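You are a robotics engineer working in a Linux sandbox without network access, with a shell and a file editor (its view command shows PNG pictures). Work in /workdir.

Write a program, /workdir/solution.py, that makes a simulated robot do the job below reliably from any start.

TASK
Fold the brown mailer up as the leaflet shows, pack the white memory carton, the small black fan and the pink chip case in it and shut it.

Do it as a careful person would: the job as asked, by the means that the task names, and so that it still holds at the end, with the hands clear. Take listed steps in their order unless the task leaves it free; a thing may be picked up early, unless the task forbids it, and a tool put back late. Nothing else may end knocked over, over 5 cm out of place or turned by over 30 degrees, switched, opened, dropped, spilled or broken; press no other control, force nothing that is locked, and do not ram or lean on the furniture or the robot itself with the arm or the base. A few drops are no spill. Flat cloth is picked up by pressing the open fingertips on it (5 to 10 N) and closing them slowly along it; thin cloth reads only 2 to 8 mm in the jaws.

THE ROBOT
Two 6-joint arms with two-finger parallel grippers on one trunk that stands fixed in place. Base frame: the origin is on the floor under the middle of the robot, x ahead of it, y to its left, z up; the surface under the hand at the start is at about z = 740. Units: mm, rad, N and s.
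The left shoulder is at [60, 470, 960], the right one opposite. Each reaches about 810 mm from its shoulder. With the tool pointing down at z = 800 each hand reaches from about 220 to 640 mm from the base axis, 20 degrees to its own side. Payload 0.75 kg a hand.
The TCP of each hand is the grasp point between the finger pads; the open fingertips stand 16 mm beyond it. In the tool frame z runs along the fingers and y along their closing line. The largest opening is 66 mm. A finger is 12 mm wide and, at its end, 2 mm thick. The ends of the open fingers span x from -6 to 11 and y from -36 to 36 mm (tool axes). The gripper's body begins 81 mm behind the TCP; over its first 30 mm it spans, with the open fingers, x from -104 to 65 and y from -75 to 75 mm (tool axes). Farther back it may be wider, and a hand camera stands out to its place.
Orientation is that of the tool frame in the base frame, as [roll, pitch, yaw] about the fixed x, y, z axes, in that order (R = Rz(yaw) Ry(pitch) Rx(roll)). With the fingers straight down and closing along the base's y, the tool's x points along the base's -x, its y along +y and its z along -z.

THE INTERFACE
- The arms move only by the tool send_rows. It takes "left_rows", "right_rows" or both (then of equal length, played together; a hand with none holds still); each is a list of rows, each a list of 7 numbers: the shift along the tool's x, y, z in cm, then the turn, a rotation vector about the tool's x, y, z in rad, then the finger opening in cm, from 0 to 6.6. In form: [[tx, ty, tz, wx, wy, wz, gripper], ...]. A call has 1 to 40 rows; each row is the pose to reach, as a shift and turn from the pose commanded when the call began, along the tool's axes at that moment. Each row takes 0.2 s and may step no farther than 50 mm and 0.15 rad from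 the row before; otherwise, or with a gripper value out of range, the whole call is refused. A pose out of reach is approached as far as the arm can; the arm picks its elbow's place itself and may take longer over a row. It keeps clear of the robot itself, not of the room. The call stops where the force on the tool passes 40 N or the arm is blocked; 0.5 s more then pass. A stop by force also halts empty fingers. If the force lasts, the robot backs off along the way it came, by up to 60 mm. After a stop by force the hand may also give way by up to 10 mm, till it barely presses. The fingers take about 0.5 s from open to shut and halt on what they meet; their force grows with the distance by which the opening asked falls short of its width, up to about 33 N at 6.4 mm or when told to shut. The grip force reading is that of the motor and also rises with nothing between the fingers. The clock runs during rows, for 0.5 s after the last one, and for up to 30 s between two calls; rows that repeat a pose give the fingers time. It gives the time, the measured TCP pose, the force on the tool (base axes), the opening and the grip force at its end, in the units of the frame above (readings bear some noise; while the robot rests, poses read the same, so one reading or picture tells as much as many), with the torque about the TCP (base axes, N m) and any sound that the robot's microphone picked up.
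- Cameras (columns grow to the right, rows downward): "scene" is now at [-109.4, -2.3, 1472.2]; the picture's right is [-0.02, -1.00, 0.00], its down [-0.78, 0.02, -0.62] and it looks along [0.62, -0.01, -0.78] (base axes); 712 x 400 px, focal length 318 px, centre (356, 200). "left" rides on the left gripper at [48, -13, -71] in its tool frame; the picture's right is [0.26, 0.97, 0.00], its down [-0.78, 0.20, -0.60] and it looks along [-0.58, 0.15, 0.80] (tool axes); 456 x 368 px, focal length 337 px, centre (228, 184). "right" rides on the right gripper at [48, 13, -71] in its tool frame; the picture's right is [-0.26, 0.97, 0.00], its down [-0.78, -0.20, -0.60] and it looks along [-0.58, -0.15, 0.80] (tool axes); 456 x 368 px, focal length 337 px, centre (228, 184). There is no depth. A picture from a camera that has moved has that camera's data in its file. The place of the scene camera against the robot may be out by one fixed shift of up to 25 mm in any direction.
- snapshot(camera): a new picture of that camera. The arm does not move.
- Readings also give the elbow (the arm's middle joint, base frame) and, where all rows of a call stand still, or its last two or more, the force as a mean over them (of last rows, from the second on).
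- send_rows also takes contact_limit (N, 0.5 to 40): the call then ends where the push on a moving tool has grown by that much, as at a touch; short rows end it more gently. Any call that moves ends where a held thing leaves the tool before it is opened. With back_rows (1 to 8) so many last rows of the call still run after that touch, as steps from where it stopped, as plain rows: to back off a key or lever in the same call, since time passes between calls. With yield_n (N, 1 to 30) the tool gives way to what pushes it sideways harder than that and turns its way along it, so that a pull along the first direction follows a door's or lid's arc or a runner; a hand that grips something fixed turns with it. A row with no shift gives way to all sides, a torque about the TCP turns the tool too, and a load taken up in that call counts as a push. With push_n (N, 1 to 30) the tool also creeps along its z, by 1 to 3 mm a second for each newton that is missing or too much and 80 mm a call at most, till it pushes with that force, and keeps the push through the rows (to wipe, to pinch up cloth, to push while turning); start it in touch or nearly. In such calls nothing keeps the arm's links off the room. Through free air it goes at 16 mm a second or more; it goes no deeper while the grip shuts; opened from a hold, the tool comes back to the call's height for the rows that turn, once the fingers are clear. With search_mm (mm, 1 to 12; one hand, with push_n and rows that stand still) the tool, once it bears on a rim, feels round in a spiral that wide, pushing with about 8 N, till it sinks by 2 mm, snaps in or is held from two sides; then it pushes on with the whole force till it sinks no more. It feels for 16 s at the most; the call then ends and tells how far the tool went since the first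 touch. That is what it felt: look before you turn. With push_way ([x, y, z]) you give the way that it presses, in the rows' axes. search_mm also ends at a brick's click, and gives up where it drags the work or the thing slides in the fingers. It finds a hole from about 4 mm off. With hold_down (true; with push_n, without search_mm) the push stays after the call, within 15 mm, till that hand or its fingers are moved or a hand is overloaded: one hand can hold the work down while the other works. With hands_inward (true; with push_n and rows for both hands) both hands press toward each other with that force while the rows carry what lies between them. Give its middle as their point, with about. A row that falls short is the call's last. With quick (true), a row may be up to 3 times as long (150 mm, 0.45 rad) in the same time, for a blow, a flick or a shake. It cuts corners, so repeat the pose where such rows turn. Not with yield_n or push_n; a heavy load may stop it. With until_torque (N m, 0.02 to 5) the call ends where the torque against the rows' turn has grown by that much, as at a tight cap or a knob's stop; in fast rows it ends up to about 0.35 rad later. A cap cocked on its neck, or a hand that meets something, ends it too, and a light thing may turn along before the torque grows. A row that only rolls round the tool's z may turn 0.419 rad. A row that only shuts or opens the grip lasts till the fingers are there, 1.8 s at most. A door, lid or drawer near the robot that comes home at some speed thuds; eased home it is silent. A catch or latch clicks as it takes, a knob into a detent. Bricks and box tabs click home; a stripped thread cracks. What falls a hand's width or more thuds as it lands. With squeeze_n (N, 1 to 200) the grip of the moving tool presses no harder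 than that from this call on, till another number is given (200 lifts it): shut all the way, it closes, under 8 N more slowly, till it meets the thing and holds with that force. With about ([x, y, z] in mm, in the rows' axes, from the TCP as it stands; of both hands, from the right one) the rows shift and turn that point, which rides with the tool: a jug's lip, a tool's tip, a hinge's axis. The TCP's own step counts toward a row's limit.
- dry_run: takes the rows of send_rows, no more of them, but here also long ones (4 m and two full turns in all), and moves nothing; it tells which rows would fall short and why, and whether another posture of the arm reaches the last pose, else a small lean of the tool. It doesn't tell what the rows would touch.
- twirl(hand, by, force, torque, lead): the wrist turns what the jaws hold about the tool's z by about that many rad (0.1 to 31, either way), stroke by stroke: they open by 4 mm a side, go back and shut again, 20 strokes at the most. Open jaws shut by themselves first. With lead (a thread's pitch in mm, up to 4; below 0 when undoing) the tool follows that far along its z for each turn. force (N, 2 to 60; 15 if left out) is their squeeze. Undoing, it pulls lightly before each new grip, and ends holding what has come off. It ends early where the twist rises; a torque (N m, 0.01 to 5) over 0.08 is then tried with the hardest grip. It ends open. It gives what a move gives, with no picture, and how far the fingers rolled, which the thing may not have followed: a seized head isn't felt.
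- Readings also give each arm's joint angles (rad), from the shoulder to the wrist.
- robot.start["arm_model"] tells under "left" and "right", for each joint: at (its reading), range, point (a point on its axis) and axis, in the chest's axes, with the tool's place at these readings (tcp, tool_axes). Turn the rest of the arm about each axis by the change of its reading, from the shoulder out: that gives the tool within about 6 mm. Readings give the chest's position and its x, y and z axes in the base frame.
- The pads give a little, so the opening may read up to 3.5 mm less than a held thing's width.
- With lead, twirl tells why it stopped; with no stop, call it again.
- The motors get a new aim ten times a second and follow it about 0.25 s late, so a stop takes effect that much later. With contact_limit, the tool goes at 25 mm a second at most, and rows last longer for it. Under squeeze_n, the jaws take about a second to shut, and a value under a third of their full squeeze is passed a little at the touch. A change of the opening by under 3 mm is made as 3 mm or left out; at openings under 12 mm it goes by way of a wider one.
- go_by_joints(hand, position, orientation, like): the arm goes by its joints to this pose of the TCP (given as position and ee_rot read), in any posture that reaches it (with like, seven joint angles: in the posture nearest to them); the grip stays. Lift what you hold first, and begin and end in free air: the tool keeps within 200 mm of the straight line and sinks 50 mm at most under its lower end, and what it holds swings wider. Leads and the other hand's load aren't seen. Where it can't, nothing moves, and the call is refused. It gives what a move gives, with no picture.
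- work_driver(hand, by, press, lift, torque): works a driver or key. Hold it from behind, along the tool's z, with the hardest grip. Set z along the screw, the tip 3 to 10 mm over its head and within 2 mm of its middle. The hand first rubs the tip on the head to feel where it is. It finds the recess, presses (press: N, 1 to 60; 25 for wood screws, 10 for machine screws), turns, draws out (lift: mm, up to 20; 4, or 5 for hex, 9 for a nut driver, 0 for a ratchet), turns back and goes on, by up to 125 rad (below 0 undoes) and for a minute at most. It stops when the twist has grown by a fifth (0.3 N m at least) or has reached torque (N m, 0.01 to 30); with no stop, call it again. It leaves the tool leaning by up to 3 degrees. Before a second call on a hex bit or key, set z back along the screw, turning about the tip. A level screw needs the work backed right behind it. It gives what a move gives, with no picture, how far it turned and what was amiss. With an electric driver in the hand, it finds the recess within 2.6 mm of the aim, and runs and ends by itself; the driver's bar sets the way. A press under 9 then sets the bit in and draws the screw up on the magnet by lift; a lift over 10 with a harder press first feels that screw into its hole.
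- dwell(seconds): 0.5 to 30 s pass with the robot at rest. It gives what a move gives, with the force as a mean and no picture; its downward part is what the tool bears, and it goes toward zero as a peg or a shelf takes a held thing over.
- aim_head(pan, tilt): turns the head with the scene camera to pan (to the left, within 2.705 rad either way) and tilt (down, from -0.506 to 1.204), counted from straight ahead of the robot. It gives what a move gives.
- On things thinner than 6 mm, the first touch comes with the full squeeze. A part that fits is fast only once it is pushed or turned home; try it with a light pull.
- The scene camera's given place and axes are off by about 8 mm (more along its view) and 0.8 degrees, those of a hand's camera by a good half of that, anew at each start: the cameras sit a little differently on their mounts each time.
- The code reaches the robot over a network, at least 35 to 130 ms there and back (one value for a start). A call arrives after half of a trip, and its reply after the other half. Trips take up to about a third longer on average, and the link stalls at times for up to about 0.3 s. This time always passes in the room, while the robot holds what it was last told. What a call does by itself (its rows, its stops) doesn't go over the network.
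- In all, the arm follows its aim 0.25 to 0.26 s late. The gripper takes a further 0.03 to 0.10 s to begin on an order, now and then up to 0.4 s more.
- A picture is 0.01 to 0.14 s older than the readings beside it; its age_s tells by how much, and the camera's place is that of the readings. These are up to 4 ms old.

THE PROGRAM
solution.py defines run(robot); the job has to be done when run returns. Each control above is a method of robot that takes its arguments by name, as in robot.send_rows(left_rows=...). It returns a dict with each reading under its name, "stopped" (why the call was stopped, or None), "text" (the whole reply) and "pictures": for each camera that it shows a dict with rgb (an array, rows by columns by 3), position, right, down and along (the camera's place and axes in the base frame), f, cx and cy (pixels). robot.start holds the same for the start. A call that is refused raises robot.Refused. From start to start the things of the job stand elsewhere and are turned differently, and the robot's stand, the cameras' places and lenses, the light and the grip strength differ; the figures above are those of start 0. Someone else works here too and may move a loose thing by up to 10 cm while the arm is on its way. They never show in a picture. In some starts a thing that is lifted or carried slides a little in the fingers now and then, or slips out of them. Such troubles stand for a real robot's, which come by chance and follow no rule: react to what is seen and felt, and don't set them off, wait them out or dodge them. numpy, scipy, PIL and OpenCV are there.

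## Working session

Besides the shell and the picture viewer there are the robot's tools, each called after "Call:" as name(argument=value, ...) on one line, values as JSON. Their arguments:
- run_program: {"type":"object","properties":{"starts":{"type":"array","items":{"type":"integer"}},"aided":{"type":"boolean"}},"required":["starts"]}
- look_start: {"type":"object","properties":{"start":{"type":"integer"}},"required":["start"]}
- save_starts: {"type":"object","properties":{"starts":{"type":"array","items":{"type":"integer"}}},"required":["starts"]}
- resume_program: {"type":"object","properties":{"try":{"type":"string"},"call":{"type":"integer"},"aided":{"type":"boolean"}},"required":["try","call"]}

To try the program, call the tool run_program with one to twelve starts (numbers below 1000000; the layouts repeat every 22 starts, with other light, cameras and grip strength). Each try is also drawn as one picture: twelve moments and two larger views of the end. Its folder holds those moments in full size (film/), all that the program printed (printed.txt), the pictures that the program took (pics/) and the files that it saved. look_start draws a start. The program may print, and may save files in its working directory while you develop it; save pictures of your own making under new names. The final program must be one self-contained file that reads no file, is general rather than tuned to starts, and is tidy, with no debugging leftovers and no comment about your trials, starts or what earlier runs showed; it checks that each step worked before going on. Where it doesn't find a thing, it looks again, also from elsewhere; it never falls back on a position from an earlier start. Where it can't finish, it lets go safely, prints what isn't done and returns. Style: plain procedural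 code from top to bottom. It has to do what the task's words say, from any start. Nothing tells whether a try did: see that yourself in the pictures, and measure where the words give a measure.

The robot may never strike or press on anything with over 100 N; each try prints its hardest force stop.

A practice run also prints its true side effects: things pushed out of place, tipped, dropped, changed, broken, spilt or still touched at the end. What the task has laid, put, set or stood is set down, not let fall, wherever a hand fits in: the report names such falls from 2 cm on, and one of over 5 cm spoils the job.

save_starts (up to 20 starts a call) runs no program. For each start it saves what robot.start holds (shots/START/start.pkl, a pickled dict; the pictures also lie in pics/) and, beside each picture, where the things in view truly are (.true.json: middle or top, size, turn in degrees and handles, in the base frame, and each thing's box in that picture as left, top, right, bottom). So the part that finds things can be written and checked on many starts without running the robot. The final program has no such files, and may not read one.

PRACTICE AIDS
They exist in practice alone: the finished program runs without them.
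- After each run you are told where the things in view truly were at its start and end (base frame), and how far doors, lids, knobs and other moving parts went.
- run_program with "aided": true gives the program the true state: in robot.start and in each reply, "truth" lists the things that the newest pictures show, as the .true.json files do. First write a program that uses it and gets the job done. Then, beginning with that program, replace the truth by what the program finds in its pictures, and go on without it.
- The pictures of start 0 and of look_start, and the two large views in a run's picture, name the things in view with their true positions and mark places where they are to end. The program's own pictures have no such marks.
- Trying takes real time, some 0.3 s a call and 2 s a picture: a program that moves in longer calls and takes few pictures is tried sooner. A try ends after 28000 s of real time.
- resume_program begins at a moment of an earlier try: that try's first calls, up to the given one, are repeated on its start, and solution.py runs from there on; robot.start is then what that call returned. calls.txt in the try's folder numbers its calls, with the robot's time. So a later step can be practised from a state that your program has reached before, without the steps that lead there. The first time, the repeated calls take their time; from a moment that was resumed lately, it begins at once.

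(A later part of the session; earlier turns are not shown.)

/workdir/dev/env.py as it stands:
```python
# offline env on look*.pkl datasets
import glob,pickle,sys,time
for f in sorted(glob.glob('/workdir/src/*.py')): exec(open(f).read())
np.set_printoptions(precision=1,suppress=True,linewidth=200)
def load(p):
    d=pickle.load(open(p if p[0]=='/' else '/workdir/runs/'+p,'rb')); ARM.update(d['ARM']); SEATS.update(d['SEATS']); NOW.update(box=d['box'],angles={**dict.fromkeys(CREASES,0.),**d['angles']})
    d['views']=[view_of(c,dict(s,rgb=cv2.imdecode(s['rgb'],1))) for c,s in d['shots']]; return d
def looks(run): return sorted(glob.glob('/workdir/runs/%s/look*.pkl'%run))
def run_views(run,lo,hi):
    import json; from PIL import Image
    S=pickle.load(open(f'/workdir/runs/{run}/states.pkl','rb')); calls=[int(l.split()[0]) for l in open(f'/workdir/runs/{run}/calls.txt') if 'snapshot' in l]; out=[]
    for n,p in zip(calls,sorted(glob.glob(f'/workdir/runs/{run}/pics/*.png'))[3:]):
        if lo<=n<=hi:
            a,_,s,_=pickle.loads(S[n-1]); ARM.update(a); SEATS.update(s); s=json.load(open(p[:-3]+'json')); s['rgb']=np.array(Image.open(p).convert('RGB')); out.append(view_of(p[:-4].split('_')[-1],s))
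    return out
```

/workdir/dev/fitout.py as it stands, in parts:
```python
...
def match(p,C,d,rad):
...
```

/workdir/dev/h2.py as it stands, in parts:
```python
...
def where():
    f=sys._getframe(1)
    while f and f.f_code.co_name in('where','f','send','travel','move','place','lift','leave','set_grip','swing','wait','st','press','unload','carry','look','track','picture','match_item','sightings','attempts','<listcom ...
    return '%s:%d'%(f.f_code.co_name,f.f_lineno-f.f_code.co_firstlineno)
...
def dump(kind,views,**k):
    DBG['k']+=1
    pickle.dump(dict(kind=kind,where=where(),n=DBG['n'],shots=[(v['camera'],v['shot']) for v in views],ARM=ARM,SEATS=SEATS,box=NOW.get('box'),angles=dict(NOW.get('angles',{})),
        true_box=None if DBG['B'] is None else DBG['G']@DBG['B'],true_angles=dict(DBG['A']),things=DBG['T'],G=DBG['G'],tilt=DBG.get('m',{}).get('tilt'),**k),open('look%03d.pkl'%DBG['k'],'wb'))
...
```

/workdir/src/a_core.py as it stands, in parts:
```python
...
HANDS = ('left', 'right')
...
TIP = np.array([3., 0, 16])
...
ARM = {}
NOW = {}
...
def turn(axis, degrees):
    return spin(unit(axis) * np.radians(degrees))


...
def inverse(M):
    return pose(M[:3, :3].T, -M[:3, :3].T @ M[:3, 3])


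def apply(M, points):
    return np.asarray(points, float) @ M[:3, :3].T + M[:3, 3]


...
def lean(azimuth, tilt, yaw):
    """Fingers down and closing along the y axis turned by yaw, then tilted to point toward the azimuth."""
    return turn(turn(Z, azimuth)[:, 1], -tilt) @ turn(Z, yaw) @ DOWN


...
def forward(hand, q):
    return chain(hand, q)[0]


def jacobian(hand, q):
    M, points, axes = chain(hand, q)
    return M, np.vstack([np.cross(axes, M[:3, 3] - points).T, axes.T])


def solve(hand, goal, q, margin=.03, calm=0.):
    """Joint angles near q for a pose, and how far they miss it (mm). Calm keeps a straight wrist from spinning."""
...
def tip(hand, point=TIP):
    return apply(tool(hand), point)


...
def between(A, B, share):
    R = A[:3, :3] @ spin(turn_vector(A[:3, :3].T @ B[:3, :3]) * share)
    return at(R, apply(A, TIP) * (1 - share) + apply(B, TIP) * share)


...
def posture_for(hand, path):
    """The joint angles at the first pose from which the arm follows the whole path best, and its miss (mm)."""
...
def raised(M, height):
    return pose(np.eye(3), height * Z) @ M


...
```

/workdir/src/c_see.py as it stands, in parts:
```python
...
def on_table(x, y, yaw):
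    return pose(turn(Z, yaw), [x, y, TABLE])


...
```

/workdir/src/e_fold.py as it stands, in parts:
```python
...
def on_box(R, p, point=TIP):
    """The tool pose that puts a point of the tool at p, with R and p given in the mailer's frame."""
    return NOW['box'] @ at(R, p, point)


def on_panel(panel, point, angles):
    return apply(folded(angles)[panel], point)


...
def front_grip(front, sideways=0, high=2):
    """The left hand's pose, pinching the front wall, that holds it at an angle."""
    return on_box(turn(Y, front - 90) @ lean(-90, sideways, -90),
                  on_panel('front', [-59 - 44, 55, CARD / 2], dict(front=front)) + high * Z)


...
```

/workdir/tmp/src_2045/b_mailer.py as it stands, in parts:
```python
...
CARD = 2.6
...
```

```bash
cd /workdir; cat > tmp/q2.py <<'E'
exec(open('/workdir/dev/env.py').read())
S=pickle.load(open('/workdir/runs/%s/states.pkl'%sys.argv[1],'rb'))
h=sys.argv[2]
for n in range(*map(int,sys.argv[3].split(','))):
    a,now,s,G=pickle.loads(S[int(n)]); ARM.update(a); B=inverse(now['box']); A=a[h]
    print(n,'read',apply(B@A['read'],TIP),'cmd',apply(B@A['command'],TIP),'cmd-read',apply(B@A['command'],TIP)-apply(B@A['read'],TIP),'true',apply(B,tip(h)),A['width'],A['adrift'])
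E
python3 tmp/q2.py 072_start7 right 312,326; echo; python3 tmp/q2.py 072_start3 right 281,290; echo;  python3 tmp/q2.py 072_start18 left 338,348; sed -n '315,317p' runs/072_start7/calls.txt | cut -c1-300; grep -rh "left the tool" runs/072_start7/*.txt | cut -c1-300 | head -3; ls runs/072_start7
```

```text
312 read [  4.2 -85.1  50. ] cmd [  5.  -80.8  55.8] cmd-read [0.7 4.2 5.7] true [  0.5 -79.7  51.4] 53.4 False
313 read [  3.7 -84.4  36.1] cmd [  3.8 -82.8  38.8] cmd-read [0.1 1.6 2.6] true [ -0.1 -78.9  37.5] 46.6 False
314 read [  4.  -85.3  24.4] cmd [  5.  -85.6  26.8] cmd-read [ 1.  -0.3  2.3] true [ -0.  -79.6  25.8] 38.8 False
315 read [  4.  -88.8  19.2] cmd [  4.  -88.8  19.2] cmd-read [0. 0. 0.] true [ -0.1 -83.1  20.5] 29.8 True
316 read [  3.9 -89.4  24.4] cmd [ 11.2 -83.8  46.1] cmd-read [ 7.3  5.7 21.7] true [ -0.1 -83.8  25.7] 30.3 True
317 read [  6.6 -95.5  31.2] cmd [ 10.9 -91.1  50.4] cmd-read [ 4.3  4.5 19.2] true [  2.8 -89.8  32.5] 15.5 True
318 read [  6.7 -96.4  32.1] cmd [ 10.9 -91.1  50.4] cmd-read [ 4.2  5.3 18.3] true [  2.9 -90.7  33.4] 13.3 True
319 read [  5.7 -96.6  26.7] cmd [   3.6 -100.8   12.1] cmd-read [ -2.1  -4.3 -14.6] true [  1.8 -90.8  27.9] 13.8 True
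320 read [  6.4 -96.2  25.8] cmd [   3.6 -100.9    7.1] cmd-read [ -2.8  -4.7 -18.7] true [  2.5 -90.4  27.1] 13.8 True
321 read [  4.7 -99.1  28. ] cmd [ 10.9 -91.   51.9] cmd-read [ 6.2  8.1 23.8] true [  1.1 -93.4  29.4] 8.3 True
322 read [  5.9 -96.4  35.2] cmd [ 10.9 -91.   51.9] cmd-read [ 4.9  5.4 16.7] true [  2.1 -90.7  36.5] 49.6 True
323 read [  3.8 -96.1 134.2] cmd [  7.3 -93.5 151.9] cmd-read [ 3.6  2.6 17.7] true [  0.8 -91.5 135.5] 49.5 True
324 read [ -62.2 -236.3  231.1] cmd [ -62.  -236.9  233.6] cmd-read [ 0.1 -0.6  2.5] true [ -62.1 -235.2  231.1] 65.5 True
325 read [ -62.  -236.8  230.3] cmd [ -62.  -236.9  233.6] cmd-read [ 0.  -0.2  3.3] true [ -62.1 -235.7  230.3] 65.5 False

281 read [ -2.9 -77.8  52.2] cmd [ -0.4 -72.5  57.5] cmd-read [2.5 5.3 5.3] true [ -2.  -82.2  49.6] 53.4 False
282 read [ -3.  -76.7  39.2] cmd [ -1.5 -74.4  40.5] cmd-read [1.5 2.3 1.3] true [ -2.1 -81.1  36.6] 46.6 False
283 read [ -4.1 -76.4  27.8] cmd [ -0.3 -77.   28.5] cmd-read [ 3.9 -0.7  0.7] true [ -3.4 -80.8  25.2] 37.8 False
284 read [ -4.3 -79.6  21.4] cmd [  5.7 -75.   48. ] cmd-read [10.   4.6 26.6] true [ -3.7 -84.   18.8] 30.2 False
285 read [ -3.  -87.9  25.5] cmd [  5.6 -82.3  52.2] cmd-read [ 8.6  5.5 26.7] true [ -2.4 -92.3  22.9] 8.3 False
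286 read [ -3.2 -88.1  25.5] cmd [  5.6 -82.3  52.2] cmd-read [ 8.8  5.7 26.7] true [ -2.6 -92.5  22.9] 8.3 False
287 read [ -3.2 -88.1  19.4] cmd [ -1.2 -92.3  13.7] cmd-read [ 2.  -4.3 -5.7] true [ -2.7 -92.5  16.8] 9.1 False
288 read [ -5.3 -89.4  20.9] cmd [  5.2 -82.8  53.2] cmd-read [10.5  6.7 32.3] true [ -4.6 -93.9  18.3] 8.3 False
289 read [ -4.2 -90.8  21.7] cmd [  5.2 -82.8  53.2] cmd-read [ 9.4  8.  31.5] true [ -3.5 -95.3  19.1] 8.3 False

338 read [ 5.4 76.  38.9] cmd [ 4.9 76.9 38.8] cmd-read [-0.5  0.9 -0.1] true [ 2.2 78.9 36.3] 45.5 False
339 read [ 6.3 79.5 28. ] cmd [ 6.2 80.5 26.7] cmd-read [-0.1  1.  -1.3] true [ 2.9 82.3 25.5] 37.6 False
340 read [ 6.9 83.3 21. ] cmd [ 6.9 83.3 21. ] cmd-read [0. 0. 0.] true [ 3.5 86.  18.5] 30.1 True
341 read [ 7.  83.1 20.7] cmd [ 6.4 84.7 20.7] cmd-read [-0.5  1.6 -0. ] true [ 3.5 85.9 18.2] 30.2 True
342 read [ 8.7 93.2 29.2] cmd [11.  88.5 41.5] cmd-read [ 2.3 -4.7 12.3] true [ 5.3 95.9 26.8] 8.3 True
343 read [ 8.5 93.3 29.5] cmd [11.  88.5 41.5] cmd-read [ 2.6 -4.8 12. ] true [ 5.1 96.  27.1] 8.3 True
344 read [ 7.3 93.5 22.3] cmd [ 3.4 93.8 15.2] cmd-read [-3.9  0.3 -7.1] true [ 3.9 96.2 19.9] 8.8 True
345 read [ 8.  93.1 21.1] cmd [ 3.5 93.9 10.3] cmd-read [ -4.6   0.8 -10.9] true [ 4.5 95.8 18.7] 9.0 True
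346 read [ 6.7 93.7 27.5] cmd [12.  87.7 42.5] cmd-read [ 5.3 -6.  15. ] true [ 3.3 96.5 25. ] 8.5 True
347 read [ 7.6 91.3 30.7] cmd [12.  87.7 42.5] cmd-read [ 4.4 -3.6 11.7] true [ 4.2 94.1 28.2] 8.5 True
315 621.1 s send_rows
316 622.2 s send_rows
317 623.6 s send_rows
315 STOP roll_side:10 stopped in row 4 (right hand): the held thing left the tool; the commanded pose is now the []
calls.txt
film
film.png
look001.pkl
look002.pkl
look003.pkl
look004.pkl
look005.pkl
look006.pkl
look007.pkl
look008.pkl
look009.pkl
look010.pkl
look011.pkl
look012.pkl
look013.pkl
look014.pkl
look015.pkl
look016.pkl
look017.pkl
look018.pkl
look019.pkl
look020.pkl
look021.pkl
look022.pkl
out.txt
pics
printed.txt
solution.py
states.pkl
```

```bash
cd /workdir; export OMP_NUM_THREADS=1; cat > tmp/fr.py <<'E'
exec(open('/workdir/dev/env.py').read())
import re
np.set_printoptions(precision=2)
D={}
for run in sorted(glob.glob('/workdir/runs/07[12]_*')):
    S=pickle.load(open(run+'/states.pkl','rb')); kinds={int(l.split()[0]):l.split()[-1] for l in open(run+'/calls.txt') if l[0].isdigit()}
    free=set()
    for l in open(run+'/out.txt'):
        m=re.match(r'(\d+) (\S+)e\d+\.\d (l|r) ',l)
        if m: free.add((int(m[1]),m[3]))
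    prev=None
    for n in sorted(S):
        a=pickle.loads(S[n])[0]
        if not a or prev is None or not prev: prev=a; continue
        for h in HANDS:
            if np.abs(a[h]['command']-prev[h]['command']).max()>1e-6 and not a[h]['adrift'] and kinds.get(n)=='send_rows':
                ARM.update(a); q=a[h]['q']; qc,miss=solve(h,a[h]['command'],q,-.1)
                # way at the time of the move is stored one state earlier
                D.setdefault((run[-11:].strip('/_'),h),[]).append(np.r_[n,q,qc-q,prev[h]['way'],q-prev[h]['q'],forward(h,q)[2,3],a[h]['grip'],(n,h[0]) in free])
        prev=a
pickle.dump(D,open('/workdir/tmp/fr.pkl','wb'))
E
python3 tmp/fr.py; cat > tmp/fr2.py <<'E'
import pickle,numpy as np
np.set_printoptions(precision=2,suppress=True,linewidth=200)
D=pickle.load(open('/workdir/tmp/fr.pkl','rb'))
for (run,h),rows in D.items():
    r=np.array(rows); q=r[:,1:7]; lag=np.degrees(r[:,7:13]); way=r[:,13:19]; dq=np.degrees(r[:,19:25]); z=r[:,25]
    out=[]
    for j in (0,1,2,4):
        ok=(abs(way[:,j])>.99)&(dq[:,j]*way[:,j]>2)&(z>800)&(r[:,26]>10)&(abs(q[:,4])>.3)&(abs(lag).max(1)<4)
        fr=[.14,.8+.5*q[:,1],.3,.2,.22,.2][j]+0*z; sag=[0,.05+.8*q[:,1],-.1,0,.1,0][j]+0*z
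        A=np.c_[fr*way[:,j],np.ones(len(z))][ok]; y=(lag[:,j]+sag)[ok]
        if ok.sum()<5: continue
        c=np.linalg.lstsq(A,y,rcond=None)[0]; out.append('j%d n%d k%.2f b%+.2f sd%.2f/%.2f'%(j,ok.sum(),*c,np.std(y-A@c),np.sqrt(np.mean((y-A[:,0])**2))))
    print(run[-9:],h[0],' | '.join(out))
E
python3 tmp/fr2.py | cut -c1-170 | head -50
```

```text
71_start0 l j0 n50 k0.96 b-0.02 sd0.24/0.24 | j1 n55 k1.07 b-0.87 sd0.24/0.91 | j2 n47 k1.17 b-0.45 sd0.31/0.55 | j4 n53 k1.01 b+0.15 sd0.26/0.30
71_start0 r j0 n47 k1.45 b+0.03 sd0.20/0.21 | j1 n57 k1.12 b-0.90 sd0.24/0.95 | j2 n53 k1.33 b-0.64 sd0.41/0.77 | j4 n51 k1.19 b+0.20 sd0.30/0.36
71_start1 l j0 n18 k1.60 b-0.06 sd0.18/0.21 | j1 n22 k1.07 b-0.86 sd0.19/0.90 | j2 n19 k1.30 b-0.43 sd0.16/0.46 | j4 n23 k1.14 b+0.08 sd0.20/0.22
71_start1 r j0 n16 k1.18 b-0.04 sd0.11/0.12 | j1 n18 k1.08 b-1.04 sd0.14/1.05 | j2 n17 k1.33 b-0.44 sd0.19/0.50 | j4 n17 k0.60 b+0.15 sd0.18/0.24
1_start10 l j0 n54 k1.30 b+0.04 sd0.24/0.25 | j1 n60 k1.04 b-0.85 sd0.25/0.89 | j2 n51 k1.25 b-0.45 sd0.33/0.55 | j4 n57 k0.98 b+0.13 sd0.28/0.31
1_start10 r j0 n46 k1.14 b+0.04 sd0.19/0.20 | j1 n60 k1.03 b-0.82 sd0.27/0.86 | j2 n53 k1.19 b-0.61 sd0.38/0.72 | j4 n53 k1.05 b+0.14 sd0.28/0.32
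1_start11 l j0 n69 k1.31 b-0.07 sd0.15/0.17 | j1 n78 k1.06 b-0.83 sd0.15/0.85 | j2 n68 k1.30 b-0.45 sd0.14/0.47 | j4 n78 k1.03 b+0.17 sd0.20/0.26
1_start11 r j0 n47 k1.10 b+0.07 sd0.10/0.12 | j1 n61 k1.18 b-1.08 sd0.20/1.13 | j2 n53 k1.15 b-0.22 sd0.30/0.38 | j4 n55 k1.38 b-0.05 sd0.28/0.29
1_start13 l j0 n22 k0.99 b+0.05 sd0.18/0.18 | j1 n28 k1.14 b-0.85 sd0.15/0.90 | j2 n23 k1.33 b-0.41 sd0.18/0.44 | j4 n27 k1.38 b+0.13 sd0.20/0.25
1_start13 r j0 n29 k1.15 b-0.02 sd0.09/0.10 | j1 n30 k1.18 b-0.88 sd0.12/0.89 | j2 n31 k1.61 b-0.66 sd0.22/0.73 | j4 n26 k1.08 b+0.18 sd0.24/0.31
1_start15 l j0 n51 k1.35 b+0.03 sd0.15/0.16 | j1 n55 k1.09 b-0.70 sd0.45/0.84 | j2 n49 k1.32 b-0.41 sd0.21/0.47 | j4 n55 k1.18 b+0.07 sd0.23/0.24
1_start15 r j0 n48 k0.35 b+0.28 sd0.47/0.57 | j1 n57 k0.91 b+0.12 sd0.97/0.98 | j2 n51 k1.52 b-0.55 sd0.28/0.65 | j4 n52 k1.11 b+0.04 sd0.31/0.31
1_start17 l j0 n59 k0.95 b+0.01 sd0.17/0.17 | j1 n68 k1.20 b-0.68 sd0.53/0.89 | j2 n59 k1.42 b-0.50 sd0.25/0.57 | j4 n66 k1.01 b+0.12 sd0.21/0.24
1_start17 r j0 n48 k0.20 b+0.24 sd0.38/0.48 | j1 n61 k1.02 b+0.05 sd1.02/1.02 | j2 n55 k1.20 b-0.17 sd0.49/0.53 | j4 n55 k0.70 b-0.15 sd0.40/0.44
71_start2 l j0 n60 k0.84 b+0.00 sd0.18/0.18 | j1 n64 k1.01 b-0.74 sd0.20/0.77 | j2 n56 k1.52 b-0.45 sd0.22/0.51 | j4 n65 k1.23 b+0.05 sd0.23/0.24
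71_start2 r j0 n46 k1.40 b-0.01 sd0.12/0.13 | j1 n61 k1.05 b-0.98 sd0.20/1.00 | j2 n54 k1.54 b-0.29 sd0.24/0.41 | j4 n57 k0.98 b-0.02 sd0.27/0.27
71_start3 l j0 n62 k0.96 b-0.01 sd0.28/0.28 | j1 n71 k1.04 b-0.72 sd0.43/0.85 | j2 n59 k1.26 b-0.36 sd0.24/0.43 | j4 n69 k1.32 b+0.03 sd0.28/0.30
71_start3 r j0 n46 k1.14 b-0.01 sd0.16/0.17 | j1 n60 k1.05 b-0.86 sd0.23/0.90 | j2 n54 k1.42 b-0.54 sd0.33/0.66 | j4 n53 k1.06 b+0.09 sd0.27/0.28
71_start5 l j0 n44 k1.27 b+0.01 sd0.20/0.20 | j1 n47 k1.00 b-0.80 sd0.34/0.87 | j2 n42 k1.22 b-0.40 sd0.34/0.53 | j4 n46 k0.91 b+0.15 sd0.20/0.25
71_start5 r j0 n44 k0.69 b+0.28 sd0.42/0.50 | j1 n56 k0.89 b+0.01 sd1.09/1.09 | j2 n52 k1.36 b-0.49 sd0.51/0.72 | j4 n51 k0.62 b-0.05 sd0.42/0.43
71_start7 l j0 n22 k1.22 b+0.04 sd0.15/0.16 | j1 n26 k1.01 b-0.86 sd0.13/0.87 | j2 n24 k1.47 b-0.43 sd0.25/0.49 | j4 n27 k1.25 b+0.17 sd0.20/0.27
71_start7 r j0 n32 k1.20 b+0.00 sd0.09/0.10 | j1 n40 k1.11 b-0.90 sd0.13/0.90 | j2 n35 k1.75 b-0.52 sd0.16/0.62 | j4 n35 k1.09 b+0.10 sd0.19/0.21
71_start8 l j0 n54 k1.37 b+0.01 sd0.25/0.25 | j1 n57 k1.00 b-0.77 sd0.25/0.81 | j2 n50 k1.50 b-0.46 sd0.36/0.59 | j4 n59 k1.19 b+0.11 sd0.29/0.31
71_start8 r j0 n45 k1.55 b+0.10 sd0.18/0.21 | j1 n58 k1.13 b-0.96 sd0.23/1.00 | j2 n52 k1.07 b-0.38 sd0.36/0.52 | j4 n54 k0.62 b+0.06 sd0.29/0.30
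72_start1 l j0 n29 k-0.52 b+0.50 sd0.80/1.01 | j1 n40 k0.70 b+0.25 sd1.23/1.30 | j2 n38 k2.15 b+0.12 sd0.75/0.85 | j4 n41 k0.08 b-0.30 sd0.57/0.71
72_start1 r j0 n26 k1.51 b-0.04 sd0.14/0.17 | j1 n27 k1.19 b-1.11 sd0.22/1.20 | j2 n27 k1.59 b-0.59 sd0.31/0.73 | j4 n26 k0.92 b+0.22 sd0.23/0.32
2_start13 l j0 n31 k-1.32 b+0.65 sd0.91/1.22 | j1 n41 k0.61 b+0.39 sd1.56/1.67 | j2 n37 k1.81 b+0.04 sd0.52/0.58 | j4 n40 k0.44 b-0.16 sd0.45/0.51
2_start13 r j0 n22 k0.99 b-0.05 sd0.18/0.19 | j1 n23 k1.33 b-1.18 sd0.25/1.33 | j2 n24 k1.51 b-0.44 sd0.22/0.56 | j4 n22 k1.00 b+0.12 sd0.22/0.25
2_start14 l j0 n99 k1.28 b-0.02 sd0.13/0.14 | j1 n104 k1.01 b-0.80 sd0.19/0.82 | j2 n104 k1.55 b-0.49 sd0.22/0.57 | j4 n120 k1.05 b+0.14 sd0.23/0.27
2_start14 r j0 n59 k0.32 b+0.21 sd0.44/0.50 | j1 n98 k1.00 b+0.24 sd1.09/1.12 | j2 n95 k1.46 b-0.61 sd0.19/0.67 | j4 n85 k0.86 b+0.05 sd0.27/0.27
2_start16 l j0 n62 k1.19 b-0.07 sd0.24/0.25 | j1 n74 k0.96 b-0.82 sd0.19/0.83 | j2 n62 k1.44 b-0.43 sd0.18/0.48 | j4 n79 k1.15 b+0.12 sd0.18/0.21
2_start16 r j0 n13 k0.65 b-0.03 sd0.13/0.14 | j1 n39 k1.21 b-1.00 sd0.18/1.01 | j2 n28 k1.54 b-0.62 sd0.24/0.73 | j4 n37 k1.35 b+0.10 sd0.20/0.23
2_start18 l j0 n64 k1.05 b-0.04 sd0.20/0.21 | j1 n74 k1.13 b-0.76 sd0.62/0.99 | j2 n65 k1.68 b-0.44 sd0.31/0.57 | j4 n73 k1.31 b+0.15 sd0.25/0.30
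2_start18 r j0 n47 k0.11 b+0.30 sd0.57/0.66 | j1 n60 k1.00 b+0.09 sd1.05/1.05 | j2 n56 k1.55 b-0.39 sd0.40/0.59 | j4 n52 k1.13 b-0.07 sd0.37/0.38
2_start19 l j0 n73 k1.20 b-0.01 sd0.16/0.16 | j1 n80 k1.11 b-0.86 sd0.22/0.90 | j2 n77 k1.40 b-0.42 sd0.18/0.47 | j4 n89 k1.34 b+0.10 sd0.23/0.26
2_start19 r j0 n62 k0.60 b+0.21 sd0.34/0.41 | j1 n79 k1.11 b+0.32 sd0.94/0.99 | j2 n83 k1.43 b-0.23 sd0.28/0.39 | j4 n69 k0.70 b-0.07 sd0.33/0.35
72_start3 l j0 n58 k0.91 b+0.13 sd0.22/0.26 | j1 n64 k1.03 b-0.90 sd0.30/0.95 | j2 n54 k1.06 b-0.29 sd0.31/0.42 | j4 n62 k1.16 b+0.07 sd0.24/0.26
72_start3 r j0 n44 k1.01 b-0.06 sd0.17/0.18 | j1 n59 k1.00 b-0.77 sd0.23/0.80 | j2 n52 k1.44 b-0.59 sd0.31/0.68 | j4 n54 k0.55 b+0.08 sd0.24/0.27
72_start4 l j0 n59 k1.09 b-0.02 sd0.16/0.17 | j1 n67 k1.05 b-0.88 sd0.21/0.90 | j2 n54 k1.58 b-0.43 sd0.20/0.49 | j4 n65 k1.23 b+0.16 sd0.23/0.29
72_start4 r j0 n45 k0.79 b+0.07 sd0.12/0.14 | j1 n59 k1.09 b-0.89 sd0.16/0.93 | j2 n51 k1.58 b-0.47 sd0.24/0.56 | j4 n52 k1.01 b+0.03 sd0.27/0.27
72_start5 l j0 n54 k0.96 b+0.09 sd0.21/0.23 | j1 n58 k1.13 b-0.81 sd0.27/0.87 | j2 n51 k1.33 b-0.52 sd0.38/0.64 | j4 n58 k1.22 b+0.10 sd0.28/0.31
72_start5 r j0 n47 k1.18 b+0.02 sd0.17/0.18 | j1 n57 k1.02 b-0.92 sd0.26/0.96 | j2 n54 k1.24 b-0.49 sd0.41/0.64 | j4 n51 k0.73 b+0.07 sd0.30/0.31
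72_start6 l j0 n64 k1.24 b-0.06 sd0.21/0.22 | j1 n67 k1.15 b-0.79 sd0.14/0.85 | j2 n63 k1.30 b-0.61 sd0.15/0.63 | j4 n82 k0.99 b+0.25 sd0.15/0.29
72_start6 r j0 n16 k0.88 b+0.03 sd0.14/0.14 | j1 n28 k1.06 b-0.95 sd0.17/1.00 | j2 n15 k1.32 b-0.45 sd0.23/0.50 | j4 n28 k1.29 b+0.07 sd0.18/0.21
72_start7 l j0 n28 k0.93 b+0.03 sd0.44/0.44 | j1 n32 k1.05 b-0.88 sd0.13/0.90 | j2 n29 k1.54 b-0.41 sd0.21/0.45 | j4 n34 k1.00 b+0.11 sd0.21/0.24
72_start7 r j0 n33 k1.26 b+0.02 sd0.08/0.09 | j1 n43 k1.14 b-0.95 sd0.18/0.95 | j2 n33 k1.43 b-0.48 sd0.28/0.59 | j4 n35 k0.80 b+0.05 sd0.21/0.22
72_start9 l j0 n26 k1.17 b+0.01 sd0.24/0.24 | j1 n32 k0.97 b-0.77 sd0.20/0.79 | j2 n28 k1.24 b-0.42 sd0.22/0.46 | j4 n32 k0.60 b+0.11 sd0.19/0.23
72_start9 r j0 n22 k0.99 b+0.01 sd0.11/0.11 | j1 n24 k1.15 b-1.00 sd0.17/1.03 | j2 n23 k1.74 b-0.49 sd0.29/0.66 | j4 n22 k1.21 b+0.14 sd0.26/0.30
```

```bash
cd /workdir; export OMP_NUM_THREADS=1; python3 tmp/q2.py 072_start18 right 337,343; python3 tmp/q2.py 072_start18 right 347,356;  for r in 071_start5 071_start15 071_start17 071_start3 072_start14 072_start19; do echo $r $(grep STOP runs/$r/out.txt | cut -c1-75); done; cat > tmp/fr3.py <<'E'
import pickle,numpy as np
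np.set_printoptions(precision=2,suppress=True,linewidth=200)
D=pickle.load(open('/workdir/tmp/fr.pkl','rb'))
for (run,h),rows in D.items():
    r=np.array(rows); q=r[:,1:7]; lag=np.degrees(r[:,7:13]); way=r[:,13:19]; dq=np.degrees(r[:,19:25]); z=r[:,25]
    j=1; ok=(abs(way[:,j])>.99)&(dq[:,j]*way[:,j]>2)&(z>800)&(r[:,26]>10)
    e=(lag[:,1]+.05+.8*q[:,1]-1.07*(.8+.5*q[:,1])*way[:,1]+.87)[ok]; n=r[ok,0]
    bad=n[abs(e)>.9]
    if len(bad)>2: print(run,h,len(bad),'from',bad[0],'last good before',n[n<bad[0]][-1],'to',bad[-1],np.median(e[abs(e)>.9]))
E
python3 tmp/fr3.py
```

```text
337 read [  2.6 -87.9  19.1] cmd [ -1.  -88.6   9.9] cmd-read [-3.6 -0.7 -9.1] true [  0.8 -93.7  21.2] 8.5 False
338 read [  2.6 -87.9  19.1] cmd [ -1.  -88.6   9.9] cmd-read [-3.6 -0.7 -9.1] true [  0.8 -93.7  21.2] 8.5 False
339 read [  2.7 -87.9  19.1] cmd [ -1.  -88.6   9.9] cmd-read [-3.7 -0.7 -9.1] true [  0.9 -93.7  21.2] 8.5 False
340 read [  2.7 -87.9  19.2] cmd [ -1.  -88.6   9.9] cmd-read [-3.7 -0.7 -9.2] true [  0.9 -93.7  21.3] 8.5 False
341 read [  2.7 -88.   19.2] cmd [ -1.  -88.6   9.9] cmd-read [-3.7 -0.6 -9.2] true [  1.  -93.8  21.3] 8.5 False
342 read [  4.3 -88.6  19.1] cmd [ -1.  -88.6   9.9] cmd-read [-5.3 -0.  -9.1] true [  2.5 -94.4  21.2] 8.5 False
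347 read [  3.1 -87.8  20.4] cmd [ -1.  -88.6   9.9] cmd-read [ -4.1  -0.8 -10.4] true [  1.4 -93.6  22.5] 30.4 False
348 read [ -10.7 -164.4  163.1] cmd [ -14.1 -162.1  164.8] cmd-read [-3.4  2.3  1.7] true [ -13.5 -170.7  164.4] 30.4 False
349 read [ -28.8 -238.6  236.7] cmd [ -30.  -236.   234.5] cmd-read [-1.2  2.6 -2.2] true [ -32.8 -244.2  236.2] 66.1 False
350 read [-183.1 -122.4  237. ] cmd [-181.6 -119.7  234.5] cmd-read [ 1.5  2.7 -2.5] true [-190.  -122.9  236.5] 66.1 False
351 read [-183.2 -122.5  237.1] cmd [-181.6 -119.7  234.5] cmd-read [ 1.6  2.8 -2.6] true [-190.  -123.   236.6] 66.1 False
352 read [-183.1 -122.1  237.3] cmd [-181.6 -119.7  234.5] cmd-read [ 1.5  2.4 -2.8] true [-190.  -122.7  236.8] 66.1 False
353 read [-183.1 -122.2  237.7] cmd [-181.6 -119.7  234.5] cmd-read [ 1.5  2.5 -3.2] true [-190.  -122.7  237.2] 66.1 False
354 read [-183.3 -122.2  237.8] cmd [-181.6 -119.7  234.5] cmd-read [ 1.7  2.5 -3.3] true [-190.2 -122.7  237.3] 66.1 False
355 read [-199.9 -132.2  236.8] cmd [-199.2 -130.3  233.8] cmd-read [ 0.7  2.  -3. ] true [-206.8 -132.5  236.2] 66.1 False
071_start5 283 STOP roll_side:10 stopped in row 3 (left hand): the held thing left the 490 STOP shut_lid:15 stopped in row 3 (left hand): the held thing left the
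071_start15 284 STOP roll_side:10 stopped in row 4 (left hand): the held thing left the
071_start17 338 STOP roll_side:10 stopped in row 4 (left hand): the held thing left the 551 STOP shut_lid:15 stopped in row 3 (left hand): the held thing left the 583 STOP press_lid:8 stopped in row 21 (left hand): the force on the tool p
071_start3
072_start14 559 STOP roll_side:10 stopped in row 4 (left hand): the held thing left the 561 STOP roll_side:10 stopped in row 3 (left hand): the held thing left the
072_start19 174 STOP stand_lid_up:11 stopped in row 9 (right hand): the force on the to 379 STOP roll_side:10 stopped in row 3 (left hand): the held thing left the 381 STOP roll_side:10 stopped in row 3 (left hand): the held thing left the
071_start15 right 30 from 292.0 last good before 233.0 to 513.0 1.924430813694
071_start17 right 31 from 364.0 last good before 285.0 to 594.0 1.6096200372693334
071_start5 right 28 from 290.0 last good before 232.0 to 502.0 1.807329064577849
072_start1 left 19 from 227.0 last good before 165.0 to 387.0 2.450894795067337
072_start13 left 27 from 206.0 last good before 144.0 to 365.0 3.411548646478975
072_start14 right 52 from 568.0 last good before 507.0 to 925.0 2.1541528845363587
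072_start18 right 29 from 348.0 last good before 288.0 to 622.0 2.050944194856769
072_start19 right 52 from 388.0 last good before 327.0 to 733.0 1.8811285421226724
```

```bash
cd /workdir; export OMP_NUM_THREADS=1; cat > tmp/fr4.py <<'E'
exec(open('/workdir/dev/env.py').read())
np.set_printoptions(precision=3,suppress=True,linewidth=200)
D=pickle.load(open('/workdir/tmp/fr.pkl','rb'))
bad={('071_start15','right'),('071_start17','right'),('071_start5','right'),('072_start1','left'),('072_start13','left'),('072_start14','right'),('072_start18','right'),('072_start19','right')}
R=[];Lv=[];Gp=[]
for k,((run,h),rows) in enumerate(D.items()):
    run=run if run[0]=='0' else '0'+run
    if any(run.endswith(b[0][1:]) and h==b[1] for b in bad): continue
    ARM.update(pickle.loads(pickle.load(open('/workdir/runs/072_start3/states.pkl','rb'))[50])[0]) if k==0 else 0
    for r in rows:
        if r[25]>880 or r[27]:
            M,J=jacobian(h,r[1:7]); R.append(r); Lv.append(-J[2]/1000); Gp.append(k)
r=np.array(R); Lv=np.array(Lv); Gp=np.array(Gp)
q=r[:,1:7]; lag=np.degrees(r[:,7:13]); way=r[:,13:19]; dq=np.degrees(r[:,19:25]); low=r[:,27]>0
for j in range(6):
    ok=(abs(way[:,j])>.99)&(dq[:,j]*way[:,j]>np.where(low,.15,1))&(abs(q[:,4])>.3)&(abs(lag).max(1)<4.5)
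    w=way[:,j]; one=0*w+1
    old=[.14,.8+.5*q[:,1],.3,.2,.22,.2][j]*w-[0,.05+.8*q[:,1],-.1,0,.1,0][j]
    print('joint',j,'n',ok.sum(),(ok&low).sum(),'old rms',np.sqrt(np.mean((lag[:,j]-old)[ok]**2)).round(2),'low mean',(lag[:,j]-old)[ok&low].mean().round(2))
    for name,A in (('const',np.c_[w,one]),('q1',np.c_[w,w*q[:,1],one,q[:,1]]),('lever',np.c_[w,w*abs(Lv[:,j]),one,Lv[:,j]]),('both',np.c_[w,w*abs(Lv[:,j]),w*q[:,1],one,Lv[:,j],q[:,1]])):
        use=ok.copy()
        for _ in range(3):
            c=np.linalg.lstsq(A[use],lag[use,j],rcond=None)[0]; e=lag[:,j]-A@c; use=ok&(abs(e)<3*np.std(e[use]))
        print('   ',name,c,'sd',np.std(e[use]).round(3),'low: mean %.2f sd %.2f'%(e[use&low].mean(),e[use&low].std()),'out',(ok&~use).sum())
E
python3 tmp/fr4.py
```

```text
joint 0 n 1687 78 old rms 0.32 low mean -0.02
    const [0.167 0.005] sd 0.167 low: mean -0.03 sd 0.12 out 107
    q1 [0.164 0.018 0.    0.052] sd 0.167 low: mean -0.05 sd 0.12 out 105
    lever [0.167 0.    0.005 0.   ] sd 0.167 low: mean -0.03 sd 0.12 out 107
    both [ 0.164 -0.     0.018  0.     0.     0.052] sd 0.167 low: mean -0.05 sd 0.12 out 105
joint 1 n 1912 291 old rms 0.94 low mean -0.77
    const [ 0.806 -0.984] sd 0.598 low: mean -0.55 sd 0.41 out 44
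    q1 [ 0.868  0.428 -0.879 -0.852] sd 0.239 low: mean 0.11 sd 0.19 out 114
    lever [ 0.257  1.693  0.2   -3.112] sd 0.25 low: mean -0.12 sd 0.24 out 112
    both [ 0.57   0.848  0.225 -0.376 -1.43  -0.509] sd 0.213 low: mean 0.03 sd 0.18 out 123
joint 2 n 1836 251 old rms 0.54 low mean -0.41
    const [ 0.421 -0.327] sd 0.284 low: mean 0.09 sd 0.30 out 43
    q1 [ 0.442 -0.013 -0.341  0.113] sd 0.282 low: mean 0.04 sd 0.31 out 40
    lever [ 0.426  0.022  0.074 -1.362] sd 0.275 low: mean 0.05 sd 0.29 out 45
    both [ 0.444 -0.001 -0.011  0.009 -1.172  0.071] sd 0.275 low: mean 0.02 sd 0.30 out 43
joint 3 n 1643 220 old rms 0.4 low mean 0.02
    const [0.134 0.098] sd 0.239 low: mean -0.05 sd 0.26 out 76
    q1 [ 0.131  0.059  0.104 -0.077] sd 0.236 low: mean -0.02 sd 0.27 out 75
    lever [ 0.072  0.98   0.051 -1.689] sd 0.202 low: mean -0.04 sd 0.25 out 89
    both [ 0.073  0.974  0.024  0.056 -1.61  -0.04 ] sd 0.201 low: mean -0.02 sd 0.24 out 89
joint 4 n 1868 291 old rms 0.27 low mean 0.03
    const [ 0.232 -0.016] sd 0.247 low: mean -0.05 sd 0.26 out 13
    q1 [ 0.232  0.021 -0.012 -0.035] sd 0.248 low: mean -0.04 sd 0.26 out 10
    lever [ 0.251 -0.648 -0.011 -0.749] sd 0.243 low: mean -0.05 sd 0.25 out 13
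    both [ 0.253 -0.722  0.027 -0.006 -0.798 -0.044] sd 0.243 low: mean -0.03 sd 0.26 out 12
joint 5 n 1855 283 old rms 0.3 low mean 0.01
    const [ 0.178 -0.005] sd 0.277 low: mean 0.01 sd 0.29 out 24
    q1 [ 0.18  -0.03  -0.008  0.034] sd 0.276 low: mean -0.00 sd 0.29 out 24
    lever [   0.18  -152.591   -0.005 -544.851] sd 0.275 low: mean 0.01 sd 0.29 out 26
    both [   0.181 -131.388   -0.026   -0.01  -543.971    0.037] sd 0.274 low: mean -0.00 sd 0.28 out 26
```

```bash
cd /workdir; export OMP_NUM_THREADS=1; cat > tmp/fr5.py <<'E'
exec(open('/workdir/dev/env.py').read())
np.set_printoptions(precision=2,suppress=True,linewidth=200)
D=pickle.load(open('/workdir/tmp/fr.pkl','rb'))
def model(h,q,w):
    L=-jacobian(h,q)[1][2]/1000
    sag=np.array([0,.376+1.43*L[1]+.509*q[1],1.36*L[2]-.07,1.69*L[3]-.05,0,0]); fr=np.array([.17,.57+.85*L[1]+.225*q[1],.43,.07+abs(L[3]),.23,.18])
    return np.radians(fr*w-sag),sag
for run,h,stop in (('071_start15','right',284),('071_start17','right',338),('071_start5','right',283),('072_start1','left',221),('072_start13','left',198),('072_start14','right',561),('072_start18','right',340),('072_start19','right',381)):
    S=pickle.load(open('/workdir/runs/%s/states.pkl'%run,'rb')); a=pickle.loads(S[stop])[0]; ARM.update(a); c0=a[h]['command']; q0=a[h]['q']
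    rows=[v for (r,hh),v in D.items() if run.endswith(r) and hh==h and r[:2] in (run[:2],run[1:3],run[2:4])]
    rows=[v for (r,hh),v in D.items() if hh==h and ('/workdir/runs/'+run)[-11:].strip('/_')==r][0]
    E=[]
    for r in rows:
        if r[0]>stop and r[25]>880 and abs(r[14])>.99 and abs(r[5])>.3:
            mine=forward(h,r[1:7]+r[7:13]); true=forward(h,r[1:7]+model(h,r[1:7],r[13:19])[0]); C=true@inverse(mine)@c0
            E.append(np.degrees(solve(h,C,q0,-.1)[0]-q0))
    print(run,h,len(E),'true lag',np.median(E,0),'my lag',np.degrees(solve(h,c0,q0,-.1)[0]-q0),'-sag',-model(h,q0,0)[1])
E
python3 tmp/fr5.py; cat src/f_pack.py | sed -n '95,203p'
```

```text
071_start15 right 27 true lag [ 0.01 -1.34 -0.27  0.01 -0.    0.11] my lag [ 0.25  0.75 -0.43  0.26  0.11  0.11] -sag [-0.   -1.68 -0.31  0.06 -0.   -0.  ]
071_start17 right 26 true lag [-0.03 -1.41 -0.29 -0.07 -0.19 -0.02] my lag [ 0.18  0.22  0.6   0.23 -0.67 -0.05] -sag [-0.   -1.69 -0.31  0.05 -0.   -0.  ]
071_start5 right 24 true lag [-0.   -1.43 -0.3   0.05 -0.14  0.04] my lag [ 0.23  0.61 -0.45  0.11 -0.1  -0.22] -sag [-0.   -1.67 -0.3   0.07 -0.   -0.  ]
072_start1 left 13 true lag [-0.09 -0.18 -0.67  0.28  0.41 -0.17] my lag [ 0.37  3.15  0.54  0.73 -0.34  0.12] -sag [-0.   -1.01 -0.29  0.02 -0.   -0.  ]
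072_start13 left 13 true lag [-0.   -0.44 -0.16  0.18 -0.06 -0.06] my lag [ 0.26  3.38  0.73  0.6  -0.33  0.03] -sag [-0.   -1.   -0.29  0.03 -0.   -0.  ]
072_start14 right 39 true lag [ 0.01 -1.18 -0.62 -0.05  0.34  0.08] my lag [ 0.2   0.95 -0.57  0.13  0.23 -0.21] -sag [-0.   -1.66 -0.3   0.04 -0.   -0.  ]
072_start18 right 28 true lag [ 0.03 -1.27 -0.24  0.11 -0.2   0.04] my lag [ 0.28  0.93  0.    0.08 -0.29  0.1 ] -sag [-0.   -1.68 -0.32  0.04 -0.   -0.  ]
072_start19 right 31 true lag [-0.02 -1.22 -0.54  0.05  0.12  0.11] my lag [ 0.23  0.51  0.14  0.36 -0.41 -0.08] -sag [-0.   -1.69 -0.31  0.04 -0.   -0.  ]
        moved = np.linalg.norm((seen - item)[:2, 3])
        item = pose(turn(Z, heading(item) + twist), seen[:3, 3])
        if moved < 20 and abs(twist) < 20:
            return item, grip
        lift_clear('right')
    lift_clear('right')


def pick(name):
    """Shut the right hand on an item; gives the grip."""
    for item, score in sightings(name):
        found = close_in(name, item) if score > .42 else None
        if found:
            item, grip = found
            place('right', raised(item @ grip, 22), tolerance=1.5, grip=min(66, ITEMS[name]['size'][1] + 20))
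            place('right', item @ grip, tolerance=1.5, tries=2, step=10)
            set_grip('right', 0, rest=3)
            NOW['taken from'] = item @ grip
            return grip


def lift_clear(hand):
    low = TABLE + 110 - tip(hand)[2]
    if low > 0:
        lift(hand, low)


def make_room():
    """Open the fingers between the carton and the fan, to leave a gap for the chip case."""
    R = lean(0, 18, 180)
    place('right', [on_box(R, [6, -5.5, 80]), on_box(R, [6, -5.5, 30])], grip=0, tolerance=1.5)
    place('right', on_box(R, [6, -5.5, 10]), tolerance=1.5, tries=2, step=10)
    unload('right')
    for width in (20, 32, 42):
        set_grip('right', width, rest=2)
    set_grip('right', 24, rest=2)
    lift('right', 80, step=15)


def set_down(goal):
    place('right', raised(goal, 24), tolerance=1.5, step=15)
    move('right', goal, step=6, push=-2 * Z)
    unload('right')
    set_grip('right', min(66, ARM['right']['width'] + 6), rest=3)
    lift('right', 18, step=4, rest=0)
    lift('right', 67, step=15)


def lies_inside(name, grip):
    """Whether the right hand's camera sees an item in the mailer."""
    over = NOW['box'] @ pose(np.eye(3), [8, 0, 95]) @ grip
    swing('right', way_into_box(name, grip)[0], [over], grip=66)
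    move('right', over, rest=2)
    item, score = match_item(picture('right'), name, NOW['box'][:3, 3], 70, [IN_MAILER])
    return score > .5 and (abs(apply(inverse(NOW['box']), item[:3, 3])[:2]) < [45, 80]).all()


def pack(name):
    def held():
        return holds('right', ITEMS[name]['size'][1] - 6, ITEMS[name]['size'][1] + 4)
    for _ in attempts('the %s does not stay in the fingers' % name, 5):
        grip, near_mailer = pick(name), False
        if held():
            lift('right', 70, step=15)
        if held():
            swing('right', way_into_box(name, grip)[0], way_into_box(name, grip)[1:])
        if held() and not in_place():
            look('right')
        if held():
            near_mailer = True
            move('right', way_into_box(name, grip)[1], step=20)
        if held():
            set_down(way_into_box(name, grip)[2])
            return
        set_grip('right', 66, rest=2)
        lift_clear('right')
        if near_mailer and lies_inside(name, grip):
            return


def let_go_of_wall(hand):
    set_grip(hand, 30, rest=2)
    leave(hand, [0, 0, 85], [-20, 80 * SIDES[hand], 40])


def take_wall(hand):
    R, v = lean(0, 0, 180), 94 * SIDES[hand]
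    for _ in attempts('the %s wall does not stay in the fingers' % hand):
        swing(hand, on_box(R, [-10, v * 1.6, 130]), [on_box(R, [0, v, 40])], grip=34, squeeze_n=200)
        place(hand, [on_box(R, [0, v, 100]), on_box(R, [0, v, 75])], tolerance=2)
        move(hand, on_box(R, [0, v, 38]), step=12)
        set_grip(hand, 0, rest=3)
        if holds(hand, 5, 12):
            return
        let_go_of_wall(hand)
        look()


def pack_all():
    let_go_of_wall('right')
    park('right')
    carry('left', 360, 80, 44, 3, right=[-78, 36, 206])
    let_go_of_wall('left')
    look(front=87, back=88, lid=-12)
    pack('memory carton')
    pack('fan')
    make_room()
    pack('chip case')
    look()
```

```bash
cd /workdir; export OMP_NUM_THREADS=1; cp -r src tmp/src_2230
cat tmp/ed.py; cat > tmp/tf.py <<'E'
exec(open('/workdir/dev/env.py').read())
np.set_printoptions(precision=2)
a,now,s,G=pickle.loads(pickle.load(open('/workdir/runs/072_start9/states.pkl','rb'))[265]); ARM.update(a); NOW.update(now)
for y in (114,140,175,226):
  for side in (0,15,25,33,-20):
    NOW['box']=on_table(412,y,-22); NOW['angles']['front']=28
    R=turn(Y,-32)@lean(-90,side,-90)
    def over(depth):
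        edge = on_panel('front', [-122, 55, CARD / 2], NOW['angles'])
        return on_box(R, edge + (4 - .1 * depth) * turn(Y, -32)[:, 0] + depth * R[:, 2])
    path=[over(-70),over(19),raised(over(19),24)]+[front_grip(a,side) for a in (65,80,95,105,90)]+[front_grip(90,33)]
    q,miss=posture_for('left',path); Q=[q]
    for A,B in zip(path,path[1:]):
        for sh in np.linspace(0,1,9)[1:]: q,m=solve('left',between(A,B,sh),q,calm=6); miss=max(miss,m)
        Q.append(q)
    Q=np.array(Q); print(y,side,'miss%.1f'%miss,'q4',Q[:,3],'q5',Q[:,4])
E
python3 tmp/tf.py
```

```text
def sub(f,a,b):
    f='/workdir/'+f
    s=open(f).read(); assert s.count(a)==1,(f,a,s.count(a)); open(f,'w').write(s.replace(a,b))
114 0 miss4.3 q4 [-1.07 -1.8  -1.65 -0.83 -0.12  0.03  0.08 -0.    0.78] q5 [0.36 0.29 0.28 0.28 0.62 1.   1.26 0.88 0.87]
114 15 miss5.1 q4 [-1.33 -0.27 -0.27 -1.07 -2.72 -2.8  -2.81 -2.78 -2.35] q5 [-0.08 -0.28 -0.2  -0.1  -0.54 -0.93 -1.18 -0.8  -0.87]
114 25 miss3.2 q4 [-1.37 -0.75 -0.86 -1.54 -2.35 -2.58 -2.63 -2.53 -2.35] q5 [-0.38 -0.45 -0.39 -0.35 -0.59 -0.93 -1.16 -0.82 -0.87]
114 33 miss1.8 q4 [-1.46 -0.98 -1.08 -1.54 -2.14 -2.41 -2.49 -2.35 -2.35] q5 [-0.6  -0.61 -0.57 -0.53 -0.69 -0.97 -1.17 -0.87 -0.87]
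114 -20 miss0.8 q4 [-0.93 -1.21 -1.14 -0.88 -0.5  -0.29 -0.21 -0.34  0.78] q5 [0.85 0.67 0.7  0.73 0.92 1.21 1.43 1.11 0.87]
140 0 miss5.1 q4 [-1.12 -2.01 -1.87 -0.97 -0.11  0.03  0.07 -0.    0.78] q5 [0.32 0.29 0.26 0.23 0.59 0.97 1.22 0.84 0.88]
140 15 miss9.2 q4 [-1.4  -0.36 -0.42 -1.3  -2.68 -2.8  -2.82 -2.78 -2.36] q5 [-0.13 -0.32 -0.24 -0.15 -0.53 -0.91 -1.16 -0.79 -0.88]
140 25 miss2.8 q4 [-1.45 -0.82 -0.93 -1.55 -2.33 -2.58 -2.64 -2.53 -2.36] q5 [-0.44 -0.49 -0.44 -0.39 -0.6  -0.93 -1.16 -0.82 -0.88]
140 33 miss1.6 q4 [-1.55 -1.05 -1.14 -1.57 -2.15 -2.42 -2.51 -2.36 -2.36] q5 [-0.65 -0.64 -0.6  -0.57 -0.71 -0.97 -1.17 -0.88 -0.88]
140 -20 miss1.0 q4 [-0.97 -1.3  -1.22 -0.93 -0.52 -0.31 -0.23 -0.36  0.77] q5 [0.81 0.64 0.66 0.69 0.87 1.16 1.37 1.06 0.88]
175 0 miss9.6 q4 [-1.17 -2.3  -2.19 -1.35 -0.09  0.02  0.05 -0.    0.76] q5 [0.26 0.3  0.24 0.15 0.54 0.93 1.17 0.8  0.9 ]
175 15 miss6.9 q4 [-1.52 -0.5  -0.6  -1.44 -2.64 -2.8  -2.83 -2.77 -2.38] q5 [-0.22 -0.38 -0.29 -0.21 -0.53 -0.9  -1.14 -0.78 -0.9 ]
175 25 miss2.4 q4 [-1.59 -0.93 -1.05 -1.6  -2.33 -2.59 -2.66 -2.53 -2.38] q5 [-0.52 -0.54 -0.49 -0.44 -0.62 -0.93 -1.15 -0.83 -0.9 ]
175 33 miss1.4 q4 [-1.68 -1.16 -1.25 -1.64 -2.17 -2.44 -2.53 -2.38 -2.38] q5 [-0.72 -0.68 -0.65 -0.62 -0.74 -0.99 -1.18 -0.9  -0.9 ]
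175 -20 miss1.2 q4 [-1.03 -1.45 -1.34 -1.02 -0.56 -0.33 -0.25 -0.39  0.76] q5 [0.77 0.61 0.62 0.63 0.8  1.09 1.3  0.99 0.9 ]
226 0 miss10.6 q4 [-1.15 -2.73 -2.69 -2.33 -3.02 -3.02 -3.02 -3.02 -2.42] q5 [ 0.15  0.34  0.24  0.03 -0.48 -0.86 -1.11 -0.74 -0.94]
226 15 miss4.6 q4 [-1.71 -0.72 -0.86 -1.58 -2.59 -2.81 -2.86 -2.76 -2.42] q5 [-0.36 -0.45 -0.37 -0.28 -0.54 -0.89 -1.12 -0.77 -0.94]
226 25 miss1.9 q4 [-1.79 -1.13 -1.25 -1.7  -2.34 -2.61 -2.7  -2.55 -2.42] q5 [-0.64 -0.6  -0.56 -0.51 -0.67 -0.95 -1.15 -0.85 -0.94]
226 33 miss1.1 q4 [-1.88 -1.35 -1.45 -1.77 -2.23 -2.49 -2.58 -2.42 -2.42] q5 [-0.82 -0.73 -0.71 -0.69 -0.79 -1.02 -1.2  -0.94 -0.94]
226 -20 miss1.6 q4 [-1.13 -1.7  -1.57 -1.18 -0.62 -0.37 -0.29 -0.43  0.72] q5 [0.7  0.57 0.57 0.54 0.71 1.   1.21 0.9  0.94]
```

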